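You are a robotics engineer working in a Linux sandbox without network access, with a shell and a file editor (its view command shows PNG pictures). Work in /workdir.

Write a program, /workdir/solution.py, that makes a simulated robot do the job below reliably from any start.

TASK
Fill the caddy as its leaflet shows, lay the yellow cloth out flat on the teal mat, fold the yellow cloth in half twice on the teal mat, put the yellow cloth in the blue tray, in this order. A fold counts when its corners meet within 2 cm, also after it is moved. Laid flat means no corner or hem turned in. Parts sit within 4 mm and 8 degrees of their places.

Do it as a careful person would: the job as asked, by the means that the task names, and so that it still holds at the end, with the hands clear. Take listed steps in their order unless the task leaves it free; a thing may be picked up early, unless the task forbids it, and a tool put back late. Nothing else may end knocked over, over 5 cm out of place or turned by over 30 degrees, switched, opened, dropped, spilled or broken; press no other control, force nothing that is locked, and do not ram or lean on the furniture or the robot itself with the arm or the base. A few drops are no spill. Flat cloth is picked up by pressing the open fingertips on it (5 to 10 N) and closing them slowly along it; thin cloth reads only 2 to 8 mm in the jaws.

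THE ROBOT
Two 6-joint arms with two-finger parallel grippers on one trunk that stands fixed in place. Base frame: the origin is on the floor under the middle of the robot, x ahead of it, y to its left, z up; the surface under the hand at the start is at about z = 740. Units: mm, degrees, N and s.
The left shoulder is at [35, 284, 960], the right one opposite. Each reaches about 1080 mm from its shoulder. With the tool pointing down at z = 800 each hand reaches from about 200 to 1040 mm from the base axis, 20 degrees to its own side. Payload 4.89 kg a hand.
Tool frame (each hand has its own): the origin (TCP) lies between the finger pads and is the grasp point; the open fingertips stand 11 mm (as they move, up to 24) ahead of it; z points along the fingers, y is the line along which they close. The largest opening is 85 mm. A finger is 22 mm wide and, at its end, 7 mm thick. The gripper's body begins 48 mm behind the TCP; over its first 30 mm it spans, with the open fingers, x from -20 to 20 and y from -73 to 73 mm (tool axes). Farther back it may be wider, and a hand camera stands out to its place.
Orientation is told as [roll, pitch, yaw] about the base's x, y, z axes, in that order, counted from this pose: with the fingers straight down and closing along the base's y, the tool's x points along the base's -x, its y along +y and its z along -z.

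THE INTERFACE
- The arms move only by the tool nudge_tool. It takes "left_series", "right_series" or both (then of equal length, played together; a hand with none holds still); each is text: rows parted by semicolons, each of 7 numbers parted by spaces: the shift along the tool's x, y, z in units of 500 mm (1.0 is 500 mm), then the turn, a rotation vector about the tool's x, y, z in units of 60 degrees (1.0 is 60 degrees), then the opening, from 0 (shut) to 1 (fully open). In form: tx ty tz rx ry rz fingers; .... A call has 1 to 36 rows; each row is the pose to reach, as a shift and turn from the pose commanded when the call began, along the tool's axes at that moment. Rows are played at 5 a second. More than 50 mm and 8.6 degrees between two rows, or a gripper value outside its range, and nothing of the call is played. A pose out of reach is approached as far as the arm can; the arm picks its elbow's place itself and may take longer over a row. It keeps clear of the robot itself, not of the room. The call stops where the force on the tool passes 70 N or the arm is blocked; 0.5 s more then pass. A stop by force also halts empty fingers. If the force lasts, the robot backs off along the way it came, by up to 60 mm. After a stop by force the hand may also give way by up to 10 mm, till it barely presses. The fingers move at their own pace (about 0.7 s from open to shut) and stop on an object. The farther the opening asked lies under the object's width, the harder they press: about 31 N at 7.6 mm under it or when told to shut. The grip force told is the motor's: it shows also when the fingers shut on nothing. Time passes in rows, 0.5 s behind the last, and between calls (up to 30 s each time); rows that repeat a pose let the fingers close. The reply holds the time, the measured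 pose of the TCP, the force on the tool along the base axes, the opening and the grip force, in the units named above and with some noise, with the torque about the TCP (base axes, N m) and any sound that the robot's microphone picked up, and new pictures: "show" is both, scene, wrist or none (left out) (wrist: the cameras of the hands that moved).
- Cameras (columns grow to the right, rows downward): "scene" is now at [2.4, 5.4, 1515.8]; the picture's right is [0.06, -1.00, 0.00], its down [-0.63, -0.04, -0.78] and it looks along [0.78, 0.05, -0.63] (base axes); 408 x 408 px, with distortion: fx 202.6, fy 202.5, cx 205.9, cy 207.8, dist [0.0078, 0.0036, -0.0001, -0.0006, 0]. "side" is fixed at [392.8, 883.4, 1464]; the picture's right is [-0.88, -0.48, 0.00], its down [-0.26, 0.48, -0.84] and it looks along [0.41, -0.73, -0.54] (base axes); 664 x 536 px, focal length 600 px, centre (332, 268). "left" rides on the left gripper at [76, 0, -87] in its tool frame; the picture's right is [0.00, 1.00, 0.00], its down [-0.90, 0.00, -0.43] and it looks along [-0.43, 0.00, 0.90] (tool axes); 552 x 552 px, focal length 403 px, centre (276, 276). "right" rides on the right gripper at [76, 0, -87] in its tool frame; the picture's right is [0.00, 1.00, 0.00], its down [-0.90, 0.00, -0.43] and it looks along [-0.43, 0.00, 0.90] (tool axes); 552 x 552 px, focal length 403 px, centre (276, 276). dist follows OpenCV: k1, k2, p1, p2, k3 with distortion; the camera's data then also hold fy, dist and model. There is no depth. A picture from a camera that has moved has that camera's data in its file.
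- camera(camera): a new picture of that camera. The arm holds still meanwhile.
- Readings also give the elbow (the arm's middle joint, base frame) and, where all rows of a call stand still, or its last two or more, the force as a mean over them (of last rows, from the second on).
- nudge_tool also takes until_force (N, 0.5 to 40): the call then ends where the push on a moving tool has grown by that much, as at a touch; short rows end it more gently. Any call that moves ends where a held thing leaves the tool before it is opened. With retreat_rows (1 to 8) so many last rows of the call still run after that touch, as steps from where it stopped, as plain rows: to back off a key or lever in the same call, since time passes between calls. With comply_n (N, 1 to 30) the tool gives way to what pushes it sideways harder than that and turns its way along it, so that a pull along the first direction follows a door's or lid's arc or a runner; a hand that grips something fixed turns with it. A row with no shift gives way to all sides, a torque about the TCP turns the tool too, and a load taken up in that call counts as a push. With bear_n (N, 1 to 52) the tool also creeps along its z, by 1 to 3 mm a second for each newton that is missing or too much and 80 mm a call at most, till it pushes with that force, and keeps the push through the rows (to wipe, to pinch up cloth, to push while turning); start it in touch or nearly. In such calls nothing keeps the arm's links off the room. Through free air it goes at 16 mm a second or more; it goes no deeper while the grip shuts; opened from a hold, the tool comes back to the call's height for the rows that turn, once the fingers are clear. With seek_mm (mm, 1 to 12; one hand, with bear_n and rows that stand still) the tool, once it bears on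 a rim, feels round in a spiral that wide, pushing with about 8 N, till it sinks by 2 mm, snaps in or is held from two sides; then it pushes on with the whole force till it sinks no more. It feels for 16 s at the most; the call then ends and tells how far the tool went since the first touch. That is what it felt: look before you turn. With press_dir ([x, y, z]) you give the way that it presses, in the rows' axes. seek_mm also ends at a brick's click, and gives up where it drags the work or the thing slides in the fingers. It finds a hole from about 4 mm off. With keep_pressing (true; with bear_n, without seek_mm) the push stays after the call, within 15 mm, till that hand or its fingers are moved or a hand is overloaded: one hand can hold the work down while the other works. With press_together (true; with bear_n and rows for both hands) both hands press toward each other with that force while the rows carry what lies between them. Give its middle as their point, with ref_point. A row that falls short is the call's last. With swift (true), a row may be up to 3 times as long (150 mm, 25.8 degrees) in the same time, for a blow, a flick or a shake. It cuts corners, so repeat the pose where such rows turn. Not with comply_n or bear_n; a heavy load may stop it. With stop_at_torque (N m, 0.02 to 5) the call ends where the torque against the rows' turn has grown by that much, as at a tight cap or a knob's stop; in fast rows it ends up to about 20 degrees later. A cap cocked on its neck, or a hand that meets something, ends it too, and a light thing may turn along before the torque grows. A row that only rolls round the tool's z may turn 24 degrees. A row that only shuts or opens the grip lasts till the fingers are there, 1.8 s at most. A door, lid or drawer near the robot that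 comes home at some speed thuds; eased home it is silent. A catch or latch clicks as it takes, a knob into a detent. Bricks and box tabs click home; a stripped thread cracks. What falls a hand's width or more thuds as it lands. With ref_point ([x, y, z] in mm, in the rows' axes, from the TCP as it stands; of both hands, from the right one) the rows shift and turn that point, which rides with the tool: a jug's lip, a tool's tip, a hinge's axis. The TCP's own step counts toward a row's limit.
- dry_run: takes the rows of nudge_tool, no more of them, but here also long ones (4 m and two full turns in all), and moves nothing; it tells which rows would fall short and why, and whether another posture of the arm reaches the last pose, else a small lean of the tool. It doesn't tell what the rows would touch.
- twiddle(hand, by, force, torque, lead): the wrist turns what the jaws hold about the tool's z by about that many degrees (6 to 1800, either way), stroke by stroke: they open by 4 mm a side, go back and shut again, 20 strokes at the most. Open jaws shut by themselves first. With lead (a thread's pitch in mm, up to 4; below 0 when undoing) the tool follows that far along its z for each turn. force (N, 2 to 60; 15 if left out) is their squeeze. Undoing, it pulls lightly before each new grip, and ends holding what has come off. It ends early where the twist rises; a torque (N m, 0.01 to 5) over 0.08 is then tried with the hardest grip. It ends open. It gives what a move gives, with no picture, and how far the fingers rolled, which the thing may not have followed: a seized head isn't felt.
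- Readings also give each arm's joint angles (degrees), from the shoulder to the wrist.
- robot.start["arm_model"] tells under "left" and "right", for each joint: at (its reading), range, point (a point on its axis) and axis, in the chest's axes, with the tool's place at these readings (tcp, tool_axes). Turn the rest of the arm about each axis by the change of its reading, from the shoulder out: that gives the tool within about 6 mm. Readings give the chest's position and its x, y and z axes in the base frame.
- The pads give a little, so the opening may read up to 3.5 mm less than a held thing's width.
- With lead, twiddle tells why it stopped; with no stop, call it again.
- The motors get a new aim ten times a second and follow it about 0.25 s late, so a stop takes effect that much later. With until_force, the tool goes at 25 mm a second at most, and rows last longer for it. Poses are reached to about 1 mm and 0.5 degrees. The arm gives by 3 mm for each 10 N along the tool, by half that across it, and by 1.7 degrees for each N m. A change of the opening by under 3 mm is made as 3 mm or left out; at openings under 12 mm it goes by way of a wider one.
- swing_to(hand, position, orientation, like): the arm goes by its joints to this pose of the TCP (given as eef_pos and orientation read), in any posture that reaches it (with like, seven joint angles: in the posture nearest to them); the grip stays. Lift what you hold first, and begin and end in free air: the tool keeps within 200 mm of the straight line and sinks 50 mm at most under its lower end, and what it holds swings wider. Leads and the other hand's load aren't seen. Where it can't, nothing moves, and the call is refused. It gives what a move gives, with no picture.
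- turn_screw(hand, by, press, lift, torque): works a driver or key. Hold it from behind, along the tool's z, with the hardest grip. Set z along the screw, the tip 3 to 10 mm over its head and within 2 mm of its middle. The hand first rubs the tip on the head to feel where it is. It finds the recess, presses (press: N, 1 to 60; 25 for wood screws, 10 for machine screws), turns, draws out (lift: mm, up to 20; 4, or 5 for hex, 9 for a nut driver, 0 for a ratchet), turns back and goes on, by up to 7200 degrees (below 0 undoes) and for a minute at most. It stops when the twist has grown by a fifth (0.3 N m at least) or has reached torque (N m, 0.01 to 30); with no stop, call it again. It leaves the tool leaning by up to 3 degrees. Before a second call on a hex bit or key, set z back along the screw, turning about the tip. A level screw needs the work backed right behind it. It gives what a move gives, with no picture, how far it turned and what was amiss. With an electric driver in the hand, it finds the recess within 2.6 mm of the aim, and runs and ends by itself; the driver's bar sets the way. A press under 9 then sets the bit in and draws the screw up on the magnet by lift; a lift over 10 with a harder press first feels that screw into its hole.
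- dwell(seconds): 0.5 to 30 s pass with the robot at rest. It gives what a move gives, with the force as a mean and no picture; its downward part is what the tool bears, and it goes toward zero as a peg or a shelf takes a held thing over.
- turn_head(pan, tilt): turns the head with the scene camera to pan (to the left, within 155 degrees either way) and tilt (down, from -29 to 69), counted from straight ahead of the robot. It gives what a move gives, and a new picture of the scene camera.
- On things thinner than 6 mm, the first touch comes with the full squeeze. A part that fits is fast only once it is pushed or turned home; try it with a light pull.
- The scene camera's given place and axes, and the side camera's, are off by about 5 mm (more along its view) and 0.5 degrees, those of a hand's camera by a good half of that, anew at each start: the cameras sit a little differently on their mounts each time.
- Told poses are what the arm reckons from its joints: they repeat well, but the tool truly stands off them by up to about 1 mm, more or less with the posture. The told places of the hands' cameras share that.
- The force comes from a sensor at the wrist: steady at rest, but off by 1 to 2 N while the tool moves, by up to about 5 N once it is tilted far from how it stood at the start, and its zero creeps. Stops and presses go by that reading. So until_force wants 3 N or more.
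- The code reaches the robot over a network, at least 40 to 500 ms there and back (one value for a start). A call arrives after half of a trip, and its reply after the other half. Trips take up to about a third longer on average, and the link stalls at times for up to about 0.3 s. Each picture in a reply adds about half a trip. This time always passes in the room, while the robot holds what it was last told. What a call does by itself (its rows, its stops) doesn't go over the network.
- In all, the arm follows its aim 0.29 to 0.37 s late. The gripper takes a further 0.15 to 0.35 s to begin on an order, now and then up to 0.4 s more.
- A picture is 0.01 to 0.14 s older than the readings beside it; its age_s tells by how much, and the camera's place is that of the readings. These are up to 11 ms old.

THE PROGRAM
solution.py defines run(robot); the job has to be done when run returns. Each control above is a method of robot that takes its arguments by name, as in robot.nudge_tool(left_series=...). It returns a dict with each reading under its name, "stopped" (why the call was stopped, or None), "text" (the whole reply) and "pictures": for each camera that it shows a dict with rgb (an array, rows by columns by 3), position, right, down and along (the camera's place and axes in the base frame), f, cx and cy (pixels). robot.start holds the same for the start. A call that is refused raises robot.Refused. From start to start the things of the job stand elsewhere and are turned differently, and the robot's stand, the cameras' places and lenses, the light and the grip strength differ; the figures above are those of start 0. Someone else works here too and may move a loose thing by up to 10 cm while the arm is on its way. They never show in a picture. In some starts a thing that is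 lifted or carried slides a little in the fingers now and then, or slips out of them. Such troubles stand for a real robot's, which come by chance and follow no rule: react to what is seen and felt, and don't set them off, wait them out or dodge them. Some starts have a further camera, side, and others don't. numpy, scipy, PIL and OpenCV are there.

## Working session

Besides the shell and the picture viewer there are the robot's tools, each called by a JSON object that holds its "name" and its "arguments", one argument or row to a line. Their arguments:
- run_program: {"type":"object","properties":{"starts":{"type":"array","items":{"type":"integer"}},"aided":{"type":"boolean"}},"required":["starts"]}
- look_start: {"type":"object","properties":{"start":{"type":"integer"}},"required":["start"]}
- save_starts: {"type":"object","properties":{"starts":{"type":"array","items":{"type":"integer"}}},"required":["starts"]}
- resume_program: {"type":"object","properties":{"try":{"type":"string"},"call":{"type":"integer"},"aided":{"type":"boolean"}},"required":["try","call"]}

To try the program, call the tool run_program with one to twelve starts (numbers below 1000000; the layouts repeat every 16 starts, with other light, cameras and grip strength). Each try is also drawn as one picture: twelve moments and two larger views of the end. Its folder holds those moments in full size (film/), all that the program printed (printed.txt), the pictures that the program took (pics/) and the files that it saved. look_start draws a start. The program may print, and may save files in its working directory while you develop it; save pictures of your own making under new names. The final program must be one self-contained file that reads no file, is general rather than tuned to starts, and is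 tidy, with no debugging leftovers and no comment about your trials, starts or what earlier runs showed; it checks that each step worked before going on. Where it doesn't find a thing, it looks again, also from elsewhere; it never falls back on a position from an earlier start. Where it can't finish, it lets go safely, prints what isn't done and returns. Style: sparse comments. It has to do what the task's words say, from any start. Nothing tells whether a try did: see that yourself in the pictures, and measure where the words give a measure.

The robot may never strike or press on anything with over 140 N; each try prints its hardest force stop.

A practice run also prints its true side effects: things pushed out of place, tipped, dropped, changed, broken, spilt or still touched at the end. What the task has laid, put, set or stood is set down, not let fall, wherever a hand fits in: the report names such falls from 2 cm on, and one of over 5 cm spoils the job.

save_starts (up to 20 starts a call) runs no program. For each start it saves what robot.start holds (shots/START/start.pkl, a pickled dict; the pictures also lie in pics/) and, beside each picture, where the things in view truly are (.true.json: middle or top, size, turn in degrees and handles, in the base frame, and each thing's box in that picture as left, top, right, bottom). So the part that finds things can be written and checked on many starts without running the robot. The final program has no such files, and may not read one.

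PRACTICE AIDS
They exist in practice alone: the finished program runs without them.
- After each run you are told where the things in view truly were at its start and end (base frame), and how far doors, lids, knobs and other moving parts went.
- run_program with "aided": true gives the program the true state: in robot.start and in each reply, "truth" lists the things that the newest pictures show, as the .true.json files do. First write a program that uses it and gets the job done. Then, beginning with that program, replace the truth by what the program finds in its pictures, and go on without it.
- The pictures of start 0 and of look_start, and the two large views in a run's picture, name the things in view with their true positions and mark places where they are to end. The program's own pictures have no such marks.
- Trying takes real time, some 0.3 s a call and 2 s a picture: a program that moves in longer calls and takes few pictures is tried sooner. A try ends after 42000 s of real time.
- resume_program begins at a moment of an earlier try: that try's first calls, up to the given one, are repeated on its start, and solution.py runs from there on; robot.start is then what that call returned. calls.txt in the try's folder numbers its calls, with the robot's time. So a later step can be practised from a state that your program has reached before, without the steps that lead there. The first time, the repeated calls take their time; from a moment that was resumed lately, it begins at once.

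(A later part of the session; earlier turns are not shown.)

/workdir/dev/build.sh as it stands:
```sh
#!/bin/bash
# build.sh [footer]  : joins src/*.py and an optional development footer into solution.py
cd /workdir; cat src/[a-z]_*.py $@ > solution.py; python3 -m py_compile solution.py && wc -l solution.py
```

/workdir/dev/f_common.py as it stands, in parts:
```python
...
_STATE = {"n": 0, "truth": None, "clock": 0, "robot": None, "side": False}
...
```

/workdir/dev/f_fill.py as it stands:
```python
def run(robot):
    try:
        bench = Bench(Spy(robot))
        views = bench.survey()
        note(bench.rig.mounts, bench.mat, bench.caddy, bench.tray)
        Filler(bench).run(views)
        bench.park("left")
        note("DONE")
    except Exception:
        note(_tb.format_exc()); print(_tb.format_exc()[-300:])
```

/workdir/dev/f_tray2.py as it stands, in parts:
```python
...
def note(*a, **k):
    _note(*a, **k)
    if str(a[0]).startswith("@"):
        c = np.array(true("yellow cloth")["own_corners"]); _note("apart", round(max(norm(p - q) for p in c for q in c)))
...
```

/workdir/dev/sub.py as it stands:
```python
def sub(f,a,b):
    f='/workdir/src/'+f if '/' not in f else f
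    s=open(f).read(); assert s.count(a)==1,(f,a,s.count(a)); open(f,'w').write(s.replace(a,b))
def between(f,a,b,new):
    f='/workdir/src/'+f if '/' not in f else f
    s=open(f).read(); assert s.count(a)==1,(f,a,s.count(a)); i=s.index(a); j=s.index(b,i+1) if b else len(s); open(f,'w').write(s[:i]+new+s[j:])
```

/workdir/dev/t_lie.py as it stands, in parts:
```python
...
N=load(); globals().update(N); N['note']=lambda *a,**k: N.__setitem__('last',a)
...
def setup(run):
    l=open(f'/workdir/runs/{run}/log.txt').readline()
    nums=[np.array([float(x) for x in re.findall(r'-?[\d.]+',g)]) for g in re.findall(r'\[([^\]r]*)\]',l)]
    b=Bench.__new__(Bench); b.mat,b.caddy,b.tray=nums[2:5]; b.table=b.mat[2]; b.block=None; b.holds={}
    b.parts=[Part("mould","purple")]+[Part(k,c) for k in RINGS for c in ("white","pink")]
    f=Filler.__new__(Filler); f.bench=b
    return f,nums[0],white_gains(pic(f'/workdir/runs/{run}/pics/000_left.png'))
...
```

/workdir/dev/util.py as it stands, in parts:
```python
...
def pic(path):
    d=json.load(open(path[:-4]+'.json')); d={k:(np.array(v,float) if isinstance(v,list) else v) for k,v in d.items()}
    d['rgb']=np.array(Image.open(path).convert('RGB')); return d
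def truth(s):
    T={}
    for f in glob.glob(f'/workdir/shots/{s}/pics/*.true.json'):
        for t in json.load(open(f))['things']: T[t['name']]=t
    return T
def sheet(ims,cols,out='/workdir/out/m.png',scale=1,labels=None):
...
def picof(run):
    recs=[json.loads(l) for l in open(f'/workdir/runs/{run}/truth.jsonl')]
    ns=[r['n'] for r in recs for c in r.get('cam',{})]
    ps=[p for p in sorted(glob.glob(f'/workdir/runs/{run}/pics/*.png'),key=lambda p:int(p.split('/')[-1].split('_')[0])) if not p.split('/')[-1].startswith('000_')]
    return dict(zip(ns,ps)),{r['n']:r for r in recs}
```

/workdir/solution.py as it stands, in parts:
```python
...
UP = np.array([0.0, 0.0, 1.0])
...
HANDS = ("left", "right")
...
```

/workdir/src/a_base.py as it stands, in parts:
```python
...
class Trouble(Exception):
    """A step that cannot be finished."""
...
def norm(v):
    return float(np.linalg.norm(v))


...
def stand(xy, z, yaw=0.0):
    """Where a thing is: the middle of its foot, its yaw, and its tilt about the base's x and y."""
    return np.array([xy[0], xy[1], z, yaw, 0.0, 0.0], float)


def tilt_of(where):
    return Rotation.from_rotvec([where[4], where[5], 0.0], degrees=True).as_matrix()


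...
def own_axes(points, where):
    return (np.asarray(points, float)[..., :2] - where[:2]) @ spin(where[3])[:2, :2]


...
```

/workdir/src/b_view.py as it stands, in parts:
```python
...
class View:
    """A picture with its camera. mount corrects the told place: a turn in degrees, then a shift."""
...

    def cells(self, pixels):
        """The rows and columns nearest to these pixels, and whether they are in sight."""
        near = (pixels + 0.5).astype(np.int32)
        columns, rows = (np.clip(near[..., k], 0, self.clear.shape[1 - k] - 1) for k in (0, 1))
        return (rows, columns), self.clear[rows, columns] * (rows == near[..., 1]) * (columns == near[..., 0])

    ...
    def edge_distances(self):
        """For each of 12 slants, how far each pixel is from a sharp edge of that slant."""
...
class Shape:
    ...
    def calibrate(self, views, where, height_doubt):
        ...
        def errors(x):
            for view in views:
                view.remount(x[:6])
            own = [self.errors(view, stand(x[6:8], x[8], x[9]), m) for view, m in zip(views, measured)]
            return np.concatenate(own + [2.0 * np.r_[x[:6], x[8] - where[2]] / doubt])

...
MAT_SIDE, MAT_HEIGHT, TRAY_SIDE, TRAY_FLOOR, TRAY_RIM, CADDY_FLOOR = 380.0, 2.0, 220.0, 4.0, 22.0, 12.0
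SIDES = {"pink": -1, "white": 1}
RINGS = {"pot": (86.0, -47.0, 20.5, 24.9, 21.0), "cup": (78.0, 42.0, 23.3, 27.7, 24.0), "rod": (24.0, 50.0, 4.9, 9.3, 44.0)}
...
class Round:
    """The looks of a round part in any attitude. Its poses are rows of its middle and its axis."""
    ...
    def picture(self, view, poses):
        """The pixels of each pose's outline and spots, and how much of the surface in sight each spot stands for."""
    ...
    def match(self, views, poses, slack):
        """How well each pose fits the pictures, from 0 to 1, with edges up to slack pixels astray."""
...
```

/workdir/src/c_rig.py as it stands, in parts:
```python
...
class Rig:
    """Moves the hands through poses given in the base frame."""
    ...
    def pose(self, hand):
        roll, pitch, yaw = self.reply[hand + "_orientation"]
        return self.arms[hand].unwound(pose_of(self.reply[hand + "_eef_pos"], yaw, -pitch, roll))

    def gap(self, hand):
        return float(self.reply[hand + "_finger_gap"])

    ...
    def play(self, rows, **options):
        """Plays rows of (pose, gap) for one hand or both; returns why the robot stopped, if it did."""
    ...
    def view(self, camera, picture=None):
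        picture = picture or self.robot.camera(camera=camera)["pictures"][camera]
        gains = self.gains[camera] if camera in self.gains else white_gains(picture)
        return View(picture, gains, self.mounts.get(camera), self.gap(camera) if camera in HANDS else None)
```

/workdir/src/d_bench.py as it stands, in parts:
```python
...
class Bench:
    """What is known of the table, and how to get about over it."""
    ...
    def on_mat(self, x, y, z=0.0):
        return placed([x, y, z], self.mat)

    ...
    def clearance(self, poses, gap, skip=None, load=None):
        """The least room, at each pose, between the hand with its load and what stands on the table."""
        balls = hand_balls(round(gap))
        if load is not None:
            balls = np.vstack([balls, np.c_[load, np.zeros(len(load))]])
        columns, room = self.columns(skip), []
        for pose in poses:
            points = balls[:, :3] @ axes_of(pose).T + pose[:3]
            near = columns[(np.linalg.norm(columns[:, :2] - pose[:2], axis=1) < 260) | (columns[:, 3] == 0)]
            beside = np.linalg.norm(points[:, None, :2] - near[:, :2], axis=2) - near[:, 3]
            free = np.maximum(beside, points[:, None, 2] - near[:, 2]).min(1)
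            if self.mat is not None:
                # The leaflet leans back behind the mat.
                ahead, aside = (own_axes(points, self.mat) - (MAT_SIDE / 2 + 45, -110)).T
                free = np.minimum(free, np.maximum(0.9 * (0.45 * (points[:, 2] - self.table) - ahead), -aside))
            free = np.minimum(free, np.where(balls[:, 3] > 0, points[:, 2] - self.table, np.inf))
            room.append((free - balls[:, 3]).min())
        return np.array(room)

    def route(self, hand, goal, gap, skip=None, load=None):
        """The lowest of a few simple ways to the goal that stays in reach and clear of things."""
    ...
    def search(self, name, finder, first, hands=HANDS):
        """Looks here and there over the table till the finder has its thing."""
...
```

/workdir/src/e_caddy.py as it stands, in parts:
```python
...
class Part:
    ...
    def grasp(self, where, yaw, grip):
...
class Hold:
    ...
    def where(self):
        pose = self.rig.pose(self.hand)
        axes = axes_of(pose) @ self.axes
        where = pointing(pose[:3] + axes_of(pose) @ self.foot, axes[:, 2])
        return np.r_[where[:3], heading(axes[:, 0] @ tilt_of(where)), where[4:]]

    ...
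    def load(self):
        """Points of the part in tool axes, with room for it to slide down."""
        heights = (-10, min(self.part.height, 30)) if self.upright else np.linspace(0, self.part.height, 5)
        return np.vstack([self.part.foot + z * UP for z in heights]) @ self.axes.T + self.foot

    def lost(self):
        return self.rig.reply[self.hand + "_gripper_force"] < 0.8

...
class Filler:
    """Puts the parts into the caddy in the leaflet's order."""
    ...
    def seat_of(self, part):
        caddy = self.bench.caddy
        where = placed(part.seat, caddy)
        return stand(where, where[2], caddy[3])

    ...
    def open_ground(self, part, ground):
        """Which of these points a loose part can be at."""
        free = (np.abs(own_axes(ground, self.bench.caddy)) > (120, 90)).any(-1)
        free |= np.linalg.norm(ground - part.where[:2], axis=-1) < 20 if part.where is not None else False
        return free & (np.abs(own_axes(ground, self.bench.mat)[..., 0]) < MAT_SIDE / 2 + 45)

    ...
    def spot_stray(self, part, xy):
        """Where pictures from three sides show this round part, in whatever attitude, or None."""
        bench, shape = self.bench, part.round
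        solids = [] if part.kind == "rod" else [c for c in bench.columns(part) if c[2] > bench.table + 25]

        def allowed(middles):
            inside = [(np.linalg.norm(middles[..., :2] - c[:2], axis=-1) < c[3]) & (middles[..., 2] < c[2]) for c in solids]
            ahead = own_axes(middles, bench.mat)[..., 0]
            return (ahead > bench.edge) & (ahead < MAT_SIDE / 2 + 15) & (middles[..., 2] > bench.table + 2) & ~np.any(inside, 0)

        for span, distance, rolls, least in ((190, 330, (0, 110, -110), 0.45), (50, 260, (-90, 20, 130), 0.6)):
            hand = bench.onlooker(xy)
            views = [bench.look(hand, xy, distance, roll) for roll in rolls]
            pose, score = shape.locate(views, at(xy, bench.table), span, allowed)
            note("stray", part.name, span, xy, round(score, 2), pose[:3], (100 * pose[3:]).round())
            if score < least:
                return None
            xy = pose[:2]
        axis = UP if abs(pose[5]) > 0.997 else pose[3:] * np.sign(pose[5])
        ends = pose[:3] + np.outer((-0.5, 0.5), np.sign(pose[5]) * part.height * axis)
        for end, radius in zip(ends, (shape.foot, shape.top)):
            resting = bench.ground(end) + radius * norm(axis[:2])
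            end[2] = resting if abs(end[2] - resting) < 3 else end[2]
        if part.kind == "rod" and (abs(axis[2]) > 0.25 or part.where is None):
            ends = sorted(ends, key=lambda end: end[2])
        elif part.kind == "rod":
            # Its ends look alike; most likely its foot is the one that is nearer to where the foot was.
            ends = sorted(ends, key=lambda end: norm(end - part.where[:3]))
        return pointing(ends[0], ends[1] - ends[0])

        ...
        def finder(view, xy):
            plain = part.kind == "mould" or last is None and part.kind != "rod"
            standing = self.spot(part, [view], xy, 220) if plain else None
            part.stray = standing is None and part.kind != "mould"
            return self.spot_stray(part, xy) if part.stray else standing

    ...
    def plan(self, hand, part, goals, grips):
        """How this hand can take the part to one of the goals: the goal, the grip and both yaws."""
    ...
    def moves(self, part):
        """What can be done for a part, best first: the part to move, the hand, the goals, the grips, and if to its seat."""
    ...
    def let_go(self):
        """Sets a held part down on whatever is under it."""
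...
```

```bash
cd /workdir && sed -i 's/\bGrip\b/Clasp/g' src/e_caddy.py && cat > dev/f_slip.py <<'E'
_carry = Filler.carry; _done = {}; _rng = np.random.default_rng(); DROPS = {"mould": 1, "pot": 1, "cup": 1, "rod": 2}
def _true_of(part):
    return next((t for t in _STATE["truth"] if (t["name"].startswith(part.colour) or part.kind == "mould") and part.kind in t["name"] and "block" not in t["name"]), None)
def _slip(self, hold, goal):
    bench, rig, part, hand = self.bench, self.rig, hold.part, hold.hand
    if _done.get(part.name, 0) < DROPS[part.kind] and (np.abs(own_axes(goal, bench.caddy)) < (130, 100)).all() and not hold.lost():
        _done[part.name] = _done.get(part.name, 0) + 1
        path = [rig.pose(hand)] + bench.route(hand, goal, rig.gap(hand), part, hold.load())
        rows = [p for a, b in zip(path, path[1:]) for p in np.linspace(a, b, int(max(norm((b - a)[:3]) / 24, np.abs((b - a)[3:]).sum() / 7.5)) + 2)[1:]]
        n = len(rows); k0 = int(_rng.integers(max(n - 8, 0), n - 1) if _rng.random() < 0.55 and n > 2 else _rng.integers(0, n))
        rows = (rows + rows[-1:] * 3)[:k0 + 4]
        rig.play({hand: [(p, rig.gaps[hand] if k < k0 else part.width + 8) for k, p in enumerate(rows)]})
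        note("DROPPED", part.name, k0, n); return not hold.lost()
    return _carry(self, hold, goal)
Filler.carry = _slip
_locate = Round.locate
_stray = Filler.spot_stray
def _spot(self, part, xy):
    def locate(*a):
        r = _locate(part.round, *a); t = _true_of(part)
        note("truth", t and (t["centre"], t["tilt"]), "off", t and round(norm(r[0][:3] - t["centre"]), 1), "tilt", round(np.degrees(np.arccos(r[0][5]))))
        return r
    part.round.locate = locate
    return _stray(self, part, xy)
Filler.spot_stray = _spot
_search = Bench.search
def _few(self, name, finder, first, hands=HANDS):
    count = itertools.count()
    def limited(view, xy):
        if next(count) >= 4: raise Trouble("search cut short: " + name)
        return finder(view, xy)
    return _search(self, name, limited, first, hands)
Bench.search = _few
_bring = Filler.bring; _tries = {}
def _goes_on(self, part):
    if part not in self.bench.parts: return
    try:
        _tries[part.name] = _tries.get(part.name, 0) + 1
        if _tries[part.name] > 10: raise Trouble("too many tries")
        _bring(self, part)
    except Trouble as e:
        t = _true_of(part); note("GIVEN UP", part.name, e, t and (t["centre"], t["tilt"], t["yaw"])); self.let_go()
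        self.bench.parts = [p for p in self.bench.parts if p is not part]; part.seated = True
Filler.bring = _goes_on
E
sed -i 's/bench.caddy, bench.tray)/bench.caddy, bench.tray, bench.edge)/' dev/f_fill.py
cd dev; cat > t_round.py <<'E'
from t_lie import *
ims=[]
N['note']=lambda *a: print(*a)
for run,ks,k,xy in (('064_start74',(103,105),5,(948,356)),('064_start75',(110,112),4,(905,60)),('064_start70',(179,181),4,(691,68)),('064_start70',(74,76),1,(691,68)),('064_start70',(151,153),4,(771,460))):
    P,R=picof(run); f,m,g=setup(run); b=f.bench; p=b.parts[k]; b.edge=-240; lay=int(run[9:])%16
    class Rb: start=pickle.load(open(f'/workdir/shots/{lay}/start.pkl','rb'))
    b.rig=f.rig=Rig(Rb); T=truth(lay); b.block=stand(T["rod block"]["centre"],742,T["rod block"]["yaw"])
    for q in b.parts[:k]: q.where,q.seated=f.seat_of(q),True
    vs=[View(pic(P[n]),g,m,85) for n in ks]; it=itertools.cycle(vs)
    b.onlooker=lambda xy:'left'; b.look=lambda *a: next(it)
    t=time.time(); p.where=stand(xy,740); p.where=f.spot_stray(p,np.array(xy)); p.stray=True; print(p.where,round(time.time()-t,1))
    t=time.time()
    for moved,hand,goals,grips,to_seat in f.moves(p):
        pl=f.plan(hand,moved,goals,grips)
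        if pl: print(hand,to_seat,pl,p.grasp(p.where,pl[2],pl[1]),round(time.time()-t,1)); break
    for v in vs:
        im=v.rgb.clip(0,255).astype(np.uint8).copy(); im[v.edge_distances.min(0)==0]=(0,0,255)
        a=tilt_of(p.where)[:,2]; w=np.r_[p.where[:3]+a*p.height/2,a]
        cv2.polylines(im,[(p.round.picture(v,w[None])[0][0]*16).astype(np.int32)],True,(0,255,0),1,cv2.LINE_AA,4); ims.append(im)
sheet(ims[:2]+ims[8:9],3,scale=.9)
E
python3 t_round.py
```

```text
stray white rod 190 [948 356] 0.75 [1025.4  209.6  794.3] [ 20. -91. -35.]
stray white rod 50 [1025.4  209.6] 0.85 [1023.9  209.3  804.9] [-17.  93.  31.]
[1033.4  158.   787.6  100.5  -70.5  -13.1] 7.1
stray pink cup 190 [905  60] 0.89 [895.2  59.5 787.6] [-81.  -5.  58.]
stray pink cup 50 [895.2  59.5] 0.9 [895.4  59.6 787.6] [-80.  -5.  59.]
[ 920.3   61.3  769.7 -176.1    3.7  -53.8] 7.3
left True (array([911.1,  63.5, 752. , 143.2,   0. ,   0. ]), Clasp(lean=-17, height=52.0, ahead=7.0), np.float64(-26.111046208378838), np.float64(463.2)) [874.   57.2 805.7 -29.6  29.8  27.8] 0.2
stray pink cup 190 [691  68] 0.96 [690.5  68.3 769.1] [-99.  -1.  12.]
stray pink cup 50 [690.5  68.3] 0.96 [690.4  68.1 768.6] [-99.  -1.  13.]
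[ 721.1   68.6  765.8 -179.1    1.3  -84.6] 7.2
right False (array([691.2,  68.2, 744. ,   0. ,   0. ,   0. ]), Clasp(lean=-43, height=52.0, ahead=7.0), np.float64(0.8594628740115127), np.float64(320.0)) [664.7  67.7 775.9   0.9  41.7  -0. ] 1.3
stray white pot 190 [691  68] 0.93 [690.3  75.2 762.3] [ 95. -32.   3.]
stray white pot 50 [690.3  75.2] 0.93 [690.5  75.2 761.9] [ 95. -32.   3.]
[671.1  81.8 764.  -18.8  28.6  83.9] 6.9
left False (array([711.7,  68.2, 764. , 180. ,  -0. , -88.6]), Clasp(lean=90, height=20.5, ahead=7.0), np.float64(-18.803681311421045), np.float64(180.0)) [690.3  75.3 771.5 -18.8   1.4   0. ] 0.1
stray pink cup 190 [771 460] 0.91 [771.8 459.4 765.8] [-23.  97.  10.]
stray pink cup 50 [771.8 459.4] 0.9 [771.9 459.5 765.7] [-23.  97.  10.]
[778.8 429.4 763.9 103.1 -82.5 -19.2] 7.4
left False (array([722.2, 148.2, 766. , 180. ,  -0. , -84.7]), Clasp(lean=-81, height=31.0, ahead=7.0), np.float64(283.08317497979795), np.float64(360.0)) [771.8 459.9 773.8 -76.9   3.7   0. ] 0.2
```

View /workdir/out/m.png

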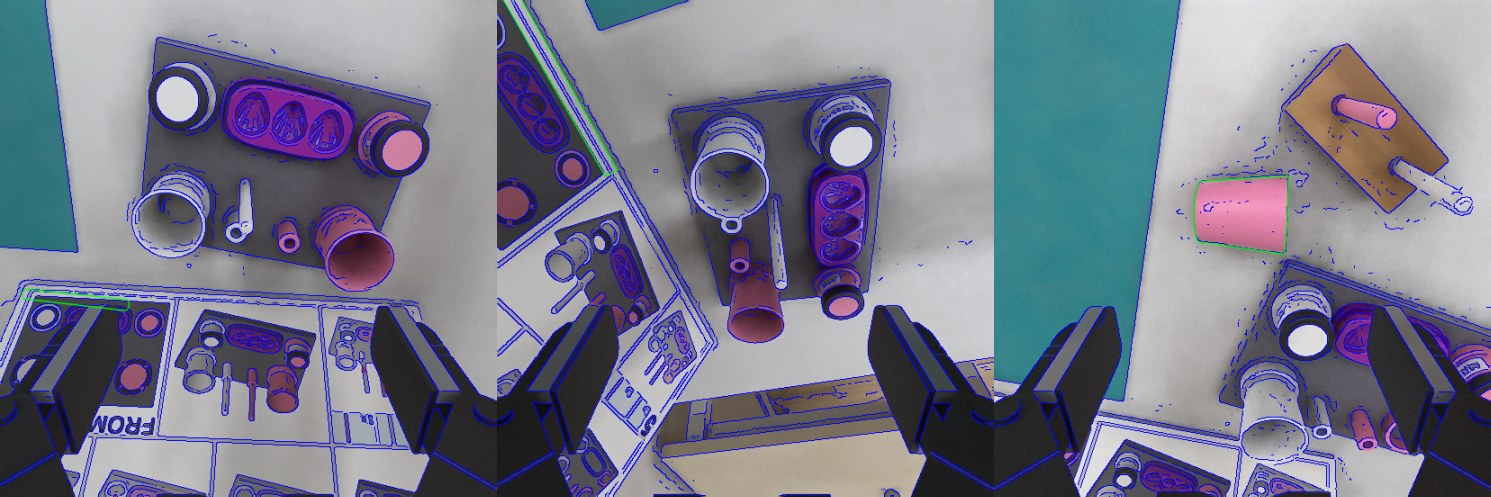

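```bash
cd /workdir/dev && python3 - <<'E'
from sub import *
sub('b_view.py','''    def cells(self, pixels):''','''    def hide_beyond(self, a, b):
        """Takes out of sight what lies to the right of the line from a to b."""
        normal = np.cross(a - self.place, b - self.place) @ self.axes
        rays = (np.dstack(np.indices(self.clear.shape)[::-1]) - self.centre) / self.focal
        self.clear *= rays @ normal[:2] + normal[2] < 0

    def cells(self, pixels):''')
sub('e_caddy.py','''            pose, score = shape.locate(''','''            for view in views:
                # The leaflet has pictures of the parts.
                view.hide_beyond(*(bench.on_mat(LEAFLET - 8, y) for y in (0, 100)))
            pose, score = shape.locate(''')
sub('e_caddy.py','(ahead < MAT_SIDE / 2 + 15)','(ahead < LEAFLET - 20)')
sub('e_caddy.py','< MAT_SIDE / 2 + 45)','< LEAFLET)')
sub('d_bench.py','(MAT_SIDE / 2 + 45, -110)','(LEAFLET, -110)')
sub('b_view.py','SIDES = {','''# how far behind the mat's middle the leaflet stands
LEAFLET = 235.0
SIDES = {''')
E
python3 t_round.py | head -5
```

```text
stray white rod 190 [948 356] 0.78 [922.4 353.4 805.8] [ -0.   1. 100.]
stray white rod 50 [922.4 353.4] 0.72 [922.4 353.4 806.1] [ -0.   1. 100.]
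[922.4 353.4 751.9   0.   -0.    0. ] 7.5
left True (array([958.3, 348.2, 751.9, 262.4,   0. ,   0. ]), Clasp(lean=-9, height=92.0, ahead=10.0), np.float64(50.0), np.float64(502.4)) [923.4 354.6 853.8  50.   -9.    0. ] 1.1
stray pink cup 190 [905  60] 0.9 [895.1  59.5 788. ] [-81.  -5.  58.]
```

```bash
cd /workdir && dev/build.sh dev/f_common.py dev/f_slip.py dev/f_fill.py
```

```text
2360 solution.py
```

{"name": "run_program", "arguments": {
  "starts": [0,3,6,9],
  "aided": true
}}

```text
start 0: the program ran to its end; ended at 1291 s after 509 calls; force stops 0; side effects: none; picture: runs/065_start0/film.png
truly, at the start (base frame, mm): pouring caddy middle [871.0, 415.0, 762.0], turned 125.0 degrees; three-well mould middle [823.0, -18.0, 750.0], turned 68.0 degrees; pink silicone cup middle [654.0, -118.0, 773.0], turned -98.0 degrees; pink mica pot middle [838.0, 134.0, 762.0], turned 105.0 degrees; pink stirring rod middle [633.0, 283.0, 800.0], turned 4.0 degrees; white silicone cup middle [962.0, 85.0, 773.0], turned 92.0 degrees; white mica pot middle [765.0, 91.0, 762.0], turned -23.0 degrees; white stirring rod middle [629.0, 339.0, 800.0], turned 4.0 degrees; yellow cloth middle [979.0, -329.0, 760.0], its own corners [[910.0, -360.0, 743.0], [994.0, -433.0, 750.0], [1000.0, -312.0, 784.0], [946.0, -191.0, 741.0]], 27% lying open; teal mat top [820.0, 0.0, 742.0], turned -90.0 degrees; pour tray top [730.0, -335.0, 744.0], turned -90.0 degrees; rod block middle [631.0, 311.0, 757.0], turned -86.0 degrees; blue tray middle [730.0, -335.0, 751.0], turned -90.0 degrees
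truly, at the end (base frame, mm): pouring caddy middle [871.0, 415.0, 762.0], turned 125.0 degrees; three-well mould middle [909.0, 443.0, 760.0], turned 125.0 degrees; pink silicone cup middle [882.0, 327.0, 783.0], turned -132.0 degrees; pink mica pot middle [959.0, 372.0, 772.0], turned 91.0 degrees; pink stirring rod middle [844.0, 367.0, 807.0], turned 179.0 degrees; white silicone cup middle [831.0, 478.0, 781.0], turned -146.0 degrees; white mica pot middle [861.0, 513.0, 773.0], turned 154.0 degrees; white stirring rod middle [817.0, 406.0, 807.0], turned 14.0 degrees; yellow cloth middle [979.0, -329.0, 760.0], its own corners [[910.0, -360.0, 743.0], [994.0, -433.0, 750.0], [1000.0, -312.0, 784.0], [946.0, -191.0, 741.0]], 27% lying open; teal mat top [820.0, 0.0, 742.0], turned -90.0 degrees; pour tray top [730.0, -335.0, 744.0], turned -90.0 degrees; rod block middle [631.0, 311.0, 757.0], turned -86.0 degrees; blue tray middle [730.0, -335.0, 751.0], turned -90.0 degrees
solution.py:1210: UserWarning: Gimbal lock detected. Setting third angle to zero since it is not possible to uniquely determine all angles.
  pose = part.grasp(where, where[3] + yaw, grip)

start 3: the program ran to its end; ended at 1411 s after 582 calls; force stops 0; side effects: pour jar white on the floor; picture: runs/065_start3/film.png
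truly, at the start (base frame, mm): pouring caddy middle [857.0, 603.0, 762.0], turned 168.0 degrees; three-well mould middle [876.0, 88.0, 750.0], turned -162.0 degrees; pink silicone cup middle [886.0, 303.0, 773.0], turned 136.0 degrees; pink mica pot middle [726.0, 116.0, 762.0], turned -56.0 degrees; pink stirring rod middle [634.0, 433.0, 800.0], turned -1.0 degrees; white silicone cup middle [675.0, 349.0, 773.0], turned -83.0 degrees; white mica pot middle [735.0, 225.0, 762.0], turned 131.0 degrees; white stirring rod middle [635.0, 489.0, 800.0], turned -1.0 degrees; yellow cloth middle [959.0, -214.0, 761.0], its own corners [[880.0, -217.0, 741.0], [910.0, -323.0, 752.0], [971.0, -279.0, 795.0], [999.0, -83.0, 741.0]], 30% lying open; teal mat top [820.0, 150.0, 742.0], turned -90.0 degrees; pour tray top [730.0, -185.0, 744.0], turned -90.0 degrees; rod block middle [634.0, 461.0, 757.0], turned -91.0 degrees; blue tray middle [730.0, -185.0, 751.0], turned -90.0 degrees
truly, at the end (base frame, mm): pouring caddy middle [857.0, 603.0, 762.0], turned 168.0 degrees; three-well mould middle [845.0, 600.0, 763.0], turned -23.0 degrees; pink silicone cup middle [924.0, 546.0, 783.0], turned 147.0 degrees; pink mica pot middle [950.0, 631.0, 772.0], turned -70.0 degrees; pink stirring rod middle [869.0, 549.0, 807.0], turned -145.0 degrees; white silicone cup middle [772.0, 578.0, 783.0], turned 175.0 degrees; white mica pot middle [1145.0, 1290.0, 21.0], turned -30.0 degrees; white stirring rod middle [834.0, 545.0, 764.0], turned -18.0 degrees; yellow cloth middle [959.0, -214.0, 761.0], its own corners [[880.0, -217.0, 741.0], [910.0, -323.0, 752.0], [971.0, -279.0, 795.0], [999.0, -83.0, 741.0]], 30% lying open; teal mat top [820.0, 150.0, 742.0], turned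 -90.0 degrees; pour tray top [730.0, -185.0, 744.0], turned -90.0 degrees; rod block middle [634.0, 461.0, 757.0], turned -91.0 degrees; blue tray middle [730.0, -185.0, 751.0], turned -90.0 degrees
solution.py:1210: UserWarning: Gimbal lock detected. Setting third angle to zero since it is not possible to uniquely determine all angles.
  pose = part.grasp(where, where[3] + yaw, grip)

start 6: the program ran to its end; ended at 1231 s after 513 calls; force stops 0; side effects: none; picture: runs/065_start6/film.png
truly, at the start (base frame, mm): pouring caddy middle [906.0, 602.0, 762.0], turned -97.0 degrees; three-well mould middle [874.0, 244.0, 750.0], turned -80.0 degrees; pink silicone cup middle [783.0, 276.0, 773.0], turned 179.0 degrees; pink mica pot middle [906.0, 110.0, 762.0], turned -49.0 degrees; pink stirring rod middle [685.0, 500.0, 800.0], turned -28.0 degrees; white silicone cup middle [688.0, 347.0, 773.0], turned -108.0 degrees; white mica pot middle [723.0, 63.0, 762.0], turned -12.0 degrees; white stirring rod middle [712.0, 550.0, 800.0], turned -28.0 degrees; yellow cloth middle [959.0, -151.0, 762.0], its own corners [[894.0, -136.0, 741.0], [931.0, -242.0, 756.0], [1002.0, -158.0, 767.0], [1000.0, -22.0, 741.0]], 25% lying open; teal mat top [820.0, 200.0, 742.0], turned -90.0 degrees; pour tray top [730.0, -135.0, 744.0], turned -90.0 degrees; rod block middle [698.0, 525.0, 757.0], turned -118.0 degrees; blue tray middle [730.0, -135.0, 751.0], turned -90.0 degrees
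truly, at the end (base frame, mm): pouring caddy middle [906.0, 602.0, 762.0], turned -97.0 degrees; three-well mould middle [859.0, 608.0, 760.0], turned 84.0 degrees; pink silicone cup middle [957.0, 674.0, 783.0], turned 3.0 degrees; pink mica pot middle [869.0, 693.0, 772.0], turned -2.0 degrees; pink stirring rod middle [958.0, 620.0, 807.0], turned -39.0 degrees; white silicone cup middle [939.0, 520.0, 783.0], turned -78.0 degrees; white mica pot middle [1244.0, 97.0, 761.0], turned 32.0 degrees; white stirring rod middle [895.0, 528.0, 756.0], turned 141.0 degrees; yellow cloth middle [959.0, -151.0, 762.0], its own corners [[894.0, -136.0, 741.0], [931.0, -242.0, 756.0], [1002.0, -158.0, 767.0], [1000.0, -22.0, 741.0]], 25% lying open; teal mat top [820.0, 200.0, 742.0], turned -90.0 degrees; pour tray top [730.0, -135.0, 744.0], turned -90.0 degrees; rod block middle [698.0, 525.0, 757.0], turned -118.0 degrees; blue tray middle [730.0, -135.0, 751.0], turned -90.0 degrees
solution.py:1210: UserWarning: Gimbal lock detected. Setting third angle to zero since it is not possible to uniquely determine all angles.
  pose = part.grasp(where, where[3] + yaw, grip)

start 9: the program ran to its end; ended at 1377 s after 528 calls; force stops 0; side effects: pour rod white on the floor; picture: runs/065_start9/film.png
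truly, at the start (base frame, mm): pouring caddy middle [871.0, 410.0, 762.0], turned 151.0 degrees; three-well mould middle [885.0, -43.0, 750.0], turned -154.0 degrees; pink silicone cup middle [823.0, 49.0, 773.0], turned -89.0 degrees; pink mica pot middle [836.0, 208.0, 762.0], turned -71.0 degrees; pink stirring rod middle [677.0, 318.0, 800.0], turned 17.0 degrees; white silicone cup middle [763.0, -40.0, 773.0], turned -80.0 degrees; white mica pot middle [896.0, 91.0, 762.0], turned 126.0 degrees; white stirring rod middle [661.0, 372.0, 800.0], turned 17.0 degrees; yellow cloth middle [960.0, -227.0, 759.0], its own corners [[908.0, -252.0, 744.0], [992.0, -316.0, 742.0], [963.0, -274.0, 775.0], [976.0, -96.0, 741.0]], 27% lying open; teal mat top [820.0, 100.0, 742.0], turned -90.0 degrees; pour tray top [730.0, -235.0, 744.0], turned -90.0 degrees; rod block middle [669.0, 345.0, 757.0], turned -73.0 degrees; blue tray middle [730.0, -235.0, 751.0], turned -90.0 degrees
truly, at the end (base frame, mm): pouring caddy middle [871.0, 410.0, 762.0], turned 151.0 degrees; three-well mould middle [894.0, 452.0, 760.0], turned 151.0 degrees; pink silicone cup middle [920.0, 336.0, 783.0], turned -103.0 degrees; pink mica pot middle [1009.0, 368.0, 761.0], turned 2.0 degrees; pink stirring rod middle [799.0, 359.0, 756.0], turned 150.0 degrees; white silicone cup middle [743.0, 331.0, 765.0], turned -32.0 degrees; white mica pot middle [817.0, 493.0, 772.0], turned 43.0 degrees; white stirring rod middle [511.0, 427.0, 5.0], turned 21.0 degrees; yellow cloth middle [960.0, -227.0, 759.0], its own corners [[908.0, -252.0, 744.0], [992.0, -316.0, 742.0], [963.0, -274.0, 775.0], [976.0, -96.0, 741.0]], 27% lying open; teal mat top [820.0, 100.0, 742.0], turned -90.0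 degrees; pour tray top [730.0, -235.0, 744.0], turned -90.0 degrees; rod block middle [669.0, 345.0, 757.0], turned -74.0 degrees; blue tray middle [730.0, -235.0, 751.0], turned -90.0 degrees
solution.py:1210: UserWarning: Gimbal lock detected. Setting third angle to zero since it is not possible to uniquely determine all angles.
  pose = part.grasp(where, where[3] + yaw, grip)
```

```bash
cd /workdir/dev && cat > sl.py <<'E'
import sys,re,glob
run=sys.argv[1]; only=sys.argv[2] if len(sys.argv)>2 else ''
for d in sorted(glob.glob(f'/workdir/runs/{run}*')):
    print('==',d.split('/')[-1]); out=[];cur=None;last=''
    def flush():
        s=' '.join(out)
        if out and re.search(only,s): print(s[:int(sys.argv[3]) if len(sys.argv)>3 else 700])
    for l in open(d+'/log.txt'):
        m=re.match(r'\[(\d+) \d+s \d+r\] (.*?) *\| *$',l)
        if not m:
            if 'Error' in l or 'Trouble' in l: out.append(l.strip())
            continue
        n,t=m.groups(); w=re.sub(r'[\[\]\(\),]',' ',t).split()
        if w[0]=='bring':
            if w[1:3]!=cur: flush(); out=[w[1][0]+w[2]+':']; cur=w[1:3]
            out.append(f"B{'S' if w[4]=='True' else 'm'}{w[3][0]}({w[5]})")
        elif w[0]=='DROPPED': out.append(f'DROP{w[3]}/{w[4]}')
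        elif w[0]=='stray': last=f'{n}:{w[6]}'; lastw=w
        elif w[0]=='truth': out.append(f"[{last} d{w[-3]} t{w[-1]}/{w[4] if w[1]!='None' else '?'}]")
        elif w[0]=='astray': out.append(f'[{n} astray {w[1]}]')
        elif w[0]=='stopped': out.append('STOP')
        elif w[0]=='LOST' and not out[-1].startswith('DROP'): out.append('LOST'+n)
        elif w[0]=='hold' and float(w[1])<.6: out.append(f'h{n}:{w[1]}')
        elif w[0]=='down' and float(w[3])>3: out.append('dn'+w[3])
        elif w[0]=='confirm': out.append('ok' if w[1]=='True' else f'conf{w[1]}')
        elif w[0]=='GIVEN': out.append(f'GIVENUP {n} '+' '.join(w[4:]))
    flush()
E
python3 sl.py 065
```

```text
== 065_start0
pmould: BSl(0) DROP29/36 [41 astray 0.94] BSl(0) h50:0.59 dn3.6 ok [59 astray 0.69] BSl(0) ok
wpot: BSl(0) DROP20/23 [ d1.2 t178/180] [91:0.91 d0.8 t179/180] Bml(-137) [97:0.91 d0.9 t88/88] [117:0.87 d1.0 t89/88] Bml(-90) [123:0.9 d0.5 t88/88] [143:0.89 d0.4 t88/88] Bmr(-47) BSl(0) ok
ppot: BSl(0) DROP15/16 [149:0.85 d3.0 t10/0] [193:0.83 d1.3 t5/0] BSl(9) ok
wcup: BSl(17) DROP17/20 [199:0.73 d0.5 t72/73] [229:0.89 d0.6 t72/73] GIVENUP 235 the white cup is out of reach 831.0 478.0 781.0 73 -146.0
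pcup: BSl(0) DROP20/26 [235:0.89 d0.9 t85/84] [254:0.9 d0.4 t84/84] Bmr(-43) BSl(0) ok
wrod: BSl(0) DROP4/9 [260:0.92 d2.2 t82/82] [306:0.86 d1.1 t82/82] Bml(-90) dn3.3 [312:0.9 d0.2 t90/90] [335:0.97 d0.4 t90/90] BSl(43) DROP37/40 [341:0.95 d1.1 t89/90] [362:0.91 d0.9 t90/90] Bml(81) [368:0.89 d0.9 t91/90] [393:0.96 d0.6 t90/90] BSl(43) conf1.0
prod: BSl(0) DROP4/10 [399:0.96 d1.5 t101/82] [433:0.81 d2.0 t81/82] Bml(-90) dn3.3 [439:0.86 d1.3 t90/90] [462:0.96 d0.7 t91/90] BSl(43) DROP3/44 [468:0.95 d2.2 t86/88] [488:0.86 d1.7 t87/88] BSl(43) conf1.0
== 065_start3
[ d20.3 t157/4] [36:0.33 d39.0 t152/4] [46:0.3 d1.2 t6/4] [55:0.63 d0.5 t3/4]
pmould: BSl(0) DROP25/30 [74 astray 0.83] GIVENUP 74 the purple mould is out of reach 845.0 601.0 763.0 6 -23.0
wpot: BSl(0) DROP20/23 [61:0.67 d1091.8 t163/88] [92:0.47 d1088.5 t141/88] [98:0.35 d1090.9 t162/88] [107:0.48 d1087.9 t140/88] [113:0.36 d1024.8 t147/88] [123:0.48 d1025.5 t150/88] [129:0.41 d1027.6 t157/88] [138:0.54 d1026.3 t166/88] GIVENUP 147 search cut short: white pot 1145.0 1290.0 21.0 88 -30.0
ppot: BSl(9) DROP24/28 [144:0.41 d1.4 t21/20] [165:0.7 d1.4 t18/20] BSl(9) ok
wcup: BSl(0) DROP1/14 [171:0.72 d1.7 t85/84] [200:0.95 d1.0 t84/84] Bmr(-43) BSl(0) ok
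pcup: BSl(0) DROP4/12 [206:0.91 d2.4 t1/0] [250:0.85 d1.5 t0/0] BSl(0) ok
wrod: BSl(0) DROP10/13 [256:0.88 d1.5 t73/74] [288:0.89 d0.9 t106/74] BSl(47) STOP [294:0.89 d1.7 t74/74] [309:0.91 d0.9 t74/74] BSl(43) STOP [315:0.87 d0.7 t106/74] [330:0.9 d4.1 t105/74] BSl(43) STOP [336:0.88 d1.6 t73/74] [351:0.89 d1.7 t106/74] BSl(43) STOP [357:0.88 d1.5 t73/74] [372:0.9 d0.9 t107/74] BSl(47) STOP [378:0.88 d1.7 t74/74] [393:0.9 d1.2 t106/74] BSl(47) STOP [399:0.88 d1.1 t74/74] [414:0.91 d1.8 t73/74] BSl(47) STOP [420:0.88 d1.2 t107/74] [435:0.9 d1.5 t107/74] BSl(47) STOP [441:0.87 d0.6 t73/74] [456:0.88 d0.6 t106/74] Bml(-65) STOP [462:0.87 d0.6 t107/74] [478:0.89 d0.9 t106/74] GIVENUP 484 too many tries 835.0 549.0 765.0 74 -17.0
prod: BSl(0) DROP7/12 [484:0.89 d1.4 t70/71] [504:0.78 d1.6 t109/71] Bml(-81) dn3.5 [510:0.8 d2.0 t90/90] [534:0.95 d1.3 t90/90] BSl(43) DROP38/44 [540:0.95 d1.1 t80/82] [561:0.77 d1.8 t97/82] BSl(47) conf1.0
== 065_start6
pmould: BSl(9) DROP23/31 [41 astray 0.97] BSl(0) h49:0.56 ok [58 astray 0.84] BSl(0) h66:0.53 ok [75 astray 0.79] BSl(0) h83:0.54 ok [92 astray 0.83] BSl(0) h100:0.58 ok [109 astray 0.76] BSl(0) h117:0.54 ok [126 astray 0.79] BSl(0) h134:0.57 ok [143 astray 0.81] BSl(0) h151:0.53 dn6.3 h155:0.55 ok [164 astray 0.84] BSl(0) ok [181 astray 0.86] BSl(0) h189:0.55 ok [198 astray 0.79] GIVENUP 198 too many tries 859.0 608.0 760.0 0 84.0
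wpot: BSl(0) DROP24/26 [ d580.7 t164/88] [216:0.48 d581.2 t166/88] [222:0.44 d580.7 t162/88] [231:0.49 d581.8 t166/88] [237:0.44 d580.7 t159/88] [246:0.57 d581.1 t165/88] [252:0.44 d582.4 t154/88] [262:0.53 d580.8 t164/88] GIVENUP 270 search cut short: white pot 1244.0 97.0 761.0 88 32.0
ppot: BSl(0) DROP11/29 [268:0.43 d1.3 t1/0] [288:0.82 d1.4 t1/0] BSl(0) ok
wcup: BSl(0) DROP12/16 [294:0.87 d6.8 t3/0] [324:0.65 d2.3 t8/0] BSl(0) ok
pcup: BSl(9) DROP4/26 [330:0.7 d1.4 t85/84] [360:0.92 d1.2 t83/84] Bmr(39) BSl(9) ok
wrod: BSl(-9) DROP15/17 [366:0.94 d159.6 t93/0] [412:0.84 d180.6 t90/0] GIVENUP 418 the white rod is out of reach 935.0 577.0 807.0 0 96.0
prod: BSl(-9) DROP9/18 [418:0.82 d1.7 t98/98] [438:0.74 d1.7 t81/98] Bml(-99) dn7 [444:0.83 d1.7 t90/90] [467:0.97 d1.8 t90/90] BSl(-47) DROP5/32 [473:0.96 d1.6 t90/90] [492:0.96 d1.5 t90/90] BSl(43) conf1.0
== 065_start9
pmould: BSl(17) DROP9/27 BSl(0) h46:0.53 ok [55 astray 0.63] BSl(0) ok
wpot: BSl(0) DROP18/22 [ d0.6 t71/71] [87:0.77 d1.1 t70/71] BSl(25) ok
ppot: BSl(0) DROP11/14 [93:0.79 d3.2 t90/88] [123:0.67 d1.3 t88/88] GIVENUP 129 the pink pot is out of reach 1009.0 368.0 761.0 88 2.0
wcup: BSl(0) DROP18/24 [129:0.74 d0.6 t85/85] [147:0.86 d0.6 t85/85] GIVENUP 153 the white cup is out of reach 743.0 331.0 765.0 85 -32.0
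pcup: BSl(0) DROP9/14 [153:0.91 d1.3 t55/56] [171:0.89 d1.1 t56/56] BSl(33) ok
wrod: BSl(0) DROP3/8 [177:0.9 d2.7 t89/90] [209:0.86 d1.8 t90/90] Bml(90) [215:0.85 d2.7 t90/90] [240:0.97 d2.6 t90/90] BSl(43) DROP29/45 [246:0.94 d741.0 t90/90] [267:0.45 d741.5 t92/90] [277:0.44 d791.3 t90/90] [286:0.46 d791.8 t88/90] [292:0.43 d788.9 t103/90] GIVENUP 303 search cut short: white rod 511.0 427.0 5.0 90 21.0
prod: BSl(0) DROP1/9 [301:0.42 d2.0 t90/90] [323:0.83 d3.1 t91/90] Bml(-90) STOP [329:0.83 d2.5 t91/90] [345:0.82 d1.5 t90/90] Bml(-90) STOP [351:0.85 d3.0 t90/90] [367:0.81 d1.7 t91/90] Bml(-90) STOP [373:0.85 d2.1 t90/90] [389:0.81 d2.0 t91/90] Bml(-90) STOP [395:0.82 d3.8 t90/90] [411:0.81 d2.5 t91/90] Bml(-90) STOP [417:0.81 d2.5 t89/90] [433:0.81 d2.1 t91/90] Bml(-90) STOP [439:0.83 d4.0 t90/90] [455:0.82 d1.7 t90/90] Bml(-90) STOP [461:0.84 d3.1 t89/90] [477:0.81 d2.1 t91/90] Bml(-90) STOP [483:0.82 d2.2 t91/90] [499:0.8 d2.0 t91/90] Bml(-90) STOP [505:0.82 d1.8 t91/90] [521:0.83 d2.0 t90/90] GIVENUP 527 too many tries 799.0 359.0 756.0 90 150.0
```

```bash
cd /workdir/dev && python3 - <<'E'
from sub import *
sub('./sl.py','''elif w[0]=='stray': last=f'{n}:{w[6]}'; lastw=w''','''elif w[0]=='stray': out.append(f'[{n}:{w[6]}{last}]'); last=\'\'''')
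sub('./sl.py','''out.append(f"[{last} d{w[-3]} t{w[-1]}/{w[4] if w[1]!='None' else '?'}]")''','''last=f" d{w[-3]} t{w[-1]}/{w[4] if w[1]!='None' else '?'}"''')
from util import *
ims=[];lab=[]
for s,n in ((0,235),(3,74),(3,294),(6,412),(6,418),(9,129),(9,153),(9,329),(6,246)):
    P,R=picof(f'065_start{s}'); ims.append(P[n]); lab.append(f'{s}:{n}')
sheet(ims,3,scale=.8,labels=lab)
E
cd ../runs; grep -E '^\[(294|29[5-9]|30[0-3]) ' 065_start3/log.txt | cut -c1-260; grep -E '^\[(329|33[0-8]) ' 065_start9/log.txt | cut -c1-260; grep -E '^\[(412|418|246|252|262) .*stray' 065_start6/log.txt;  grep -E '^\[(123|138) .*stray' 065_start3/log.txt; grep -E '^\[(334|333|332)\]?' 065_start9/truth.jsonl; python3 - <<'E'
import json
for s,ns in ((3,range(295,300)),(9,range(330,335))):
  for l in open(f'/workdir/runs/065_start{s}/truth.jsonl'):
    r=json.loads(l)
    if r['n'] in ns: print(r['n'],r.get('left_eef_pos'),r.get('left_orientation'),r.get('left_wrist_force'),r['stopped'] and 'STOP')
E
```

```text
[294 700s 527r] truth [836.0, 554.0, 766.0], 74) off 0.9 tilt 106 | 
[294 700s 527r] stray white rod 50 [835.2 555.1] 0.89 [835.4 554.3 765.5] [-13 -95 -28] | 
[294 700s 527r] found white rod True [828.2 502.1 749.9 82.2 -72.8 10 ] | 
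[294 700s 528r] bring white rod left True (47, 92.0, 10.0) 82 388 [828.2 502.1 749.9 82.2 -72.8 10 ] | 
[297 712s 534r] stopped stopped in row 10 (left hand): the force on the tool changed by as much as was asked; the commanded pose now lies on the row's line, as far along as the tool got | 
[329 848s 640r] truth [799.0, 359.0, 756.0], 90) off 3.1 tilt 91 | 
[329 848s 640r] stray pink rod 50 [798.2 360.2] 0.83 [799.4 361.7 757.5] [-49 -87 -2] | 
[329 848s 640r] found pink rod True [772.2 313.9 756.6 60.4 -78.3 44.5] | 
[329 848s 641r] bring pink rod left False (-90, 15.0, 10.0) 240 360 [772.2 313.9 756.6 60.4 -78.3 44.5] | 
[333 866s 650r] stopped stopped in row 6 (left hand): the force on the tool changed by as much as was asked; the commanded pose now lies on the row's line, as far along as the tool got | 
[246 527s 447r] stray white pot 190 [909.8 620.1] 0.57 [849.3 522.9 757.5] [-12 -34 -93] | 
[252 542s 460r] stray white pot 50 [849.3 522.9] 0.44 [851.4 525.3 754.7] [18 17 -97] | 
[262 570s 478r] stray white pot 190 [909.8 420.1] 0.53 [847.6 523.7 754.9] [-25 36 -90] | 
[412 944s 753r] stray white rod 190 [942.7 581.2] 0.84 [1034.7 469.7 743.6] [5 100 -4] | 
[418 961s 768r] stray white rod 50 [1034.7 469.7] 0.82 [1031.8 435.8 749.5] [2 100 1] | 
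[123 296s 225r] stray white pot 190 [729.2 569.7] 0.48 [783.4 670.1 752.6] [38 39 -83] | 
[138 335s 257r] stray white pot 190 [729 769.7] 0.54 [781.8 667.4 753.4] [20 -33 -92] | 
295 [843.6, 619.8, 838.7] [0.0, 26.8, 82.6] [0.5, -0.6, 0.3] None
296 [843.5, 614.3, 825.1] [0.1, 26.7, 82.1] [0.4, -0.3, -0.4] None
297 [843.0, 598.7, 795.8] [0.1, 26.2, 82.2] [0.6, 0.2, 1.6] STOP
298 [843.7, 620.4, 837.9] [-0.1, 26.7, 82.1] [0.8, -0.3, -0.1] None
299 [597.5, 450.4, 987.6] [-0.1, -0.1, 17.8] [0.0, -0.4, -0.1] None
330 [789.8, 336.7, 865.1] [-0.1, 0.2, -24.8] [-0.2, 0.3, 0.6] None
331 [779.3, 326.6, 837.0] [0.5, 0.0, -119.7] [-0.4, 0.1, -0.3] None
332 [779.2, 327.1, 822.3] [-0.2, 0.1, -119.7] [-0.3, 0.4, 0.5] None
333 [780.0, 327.1, 805.2] [-0.2, 0.1, -119.7] [-0.4, 0.1, 1.0] STOP
334 [779.9, 326.9, 837.7] [0.0, -0.4, -119.7] [-0.3, 0.0, -0.4] None
```

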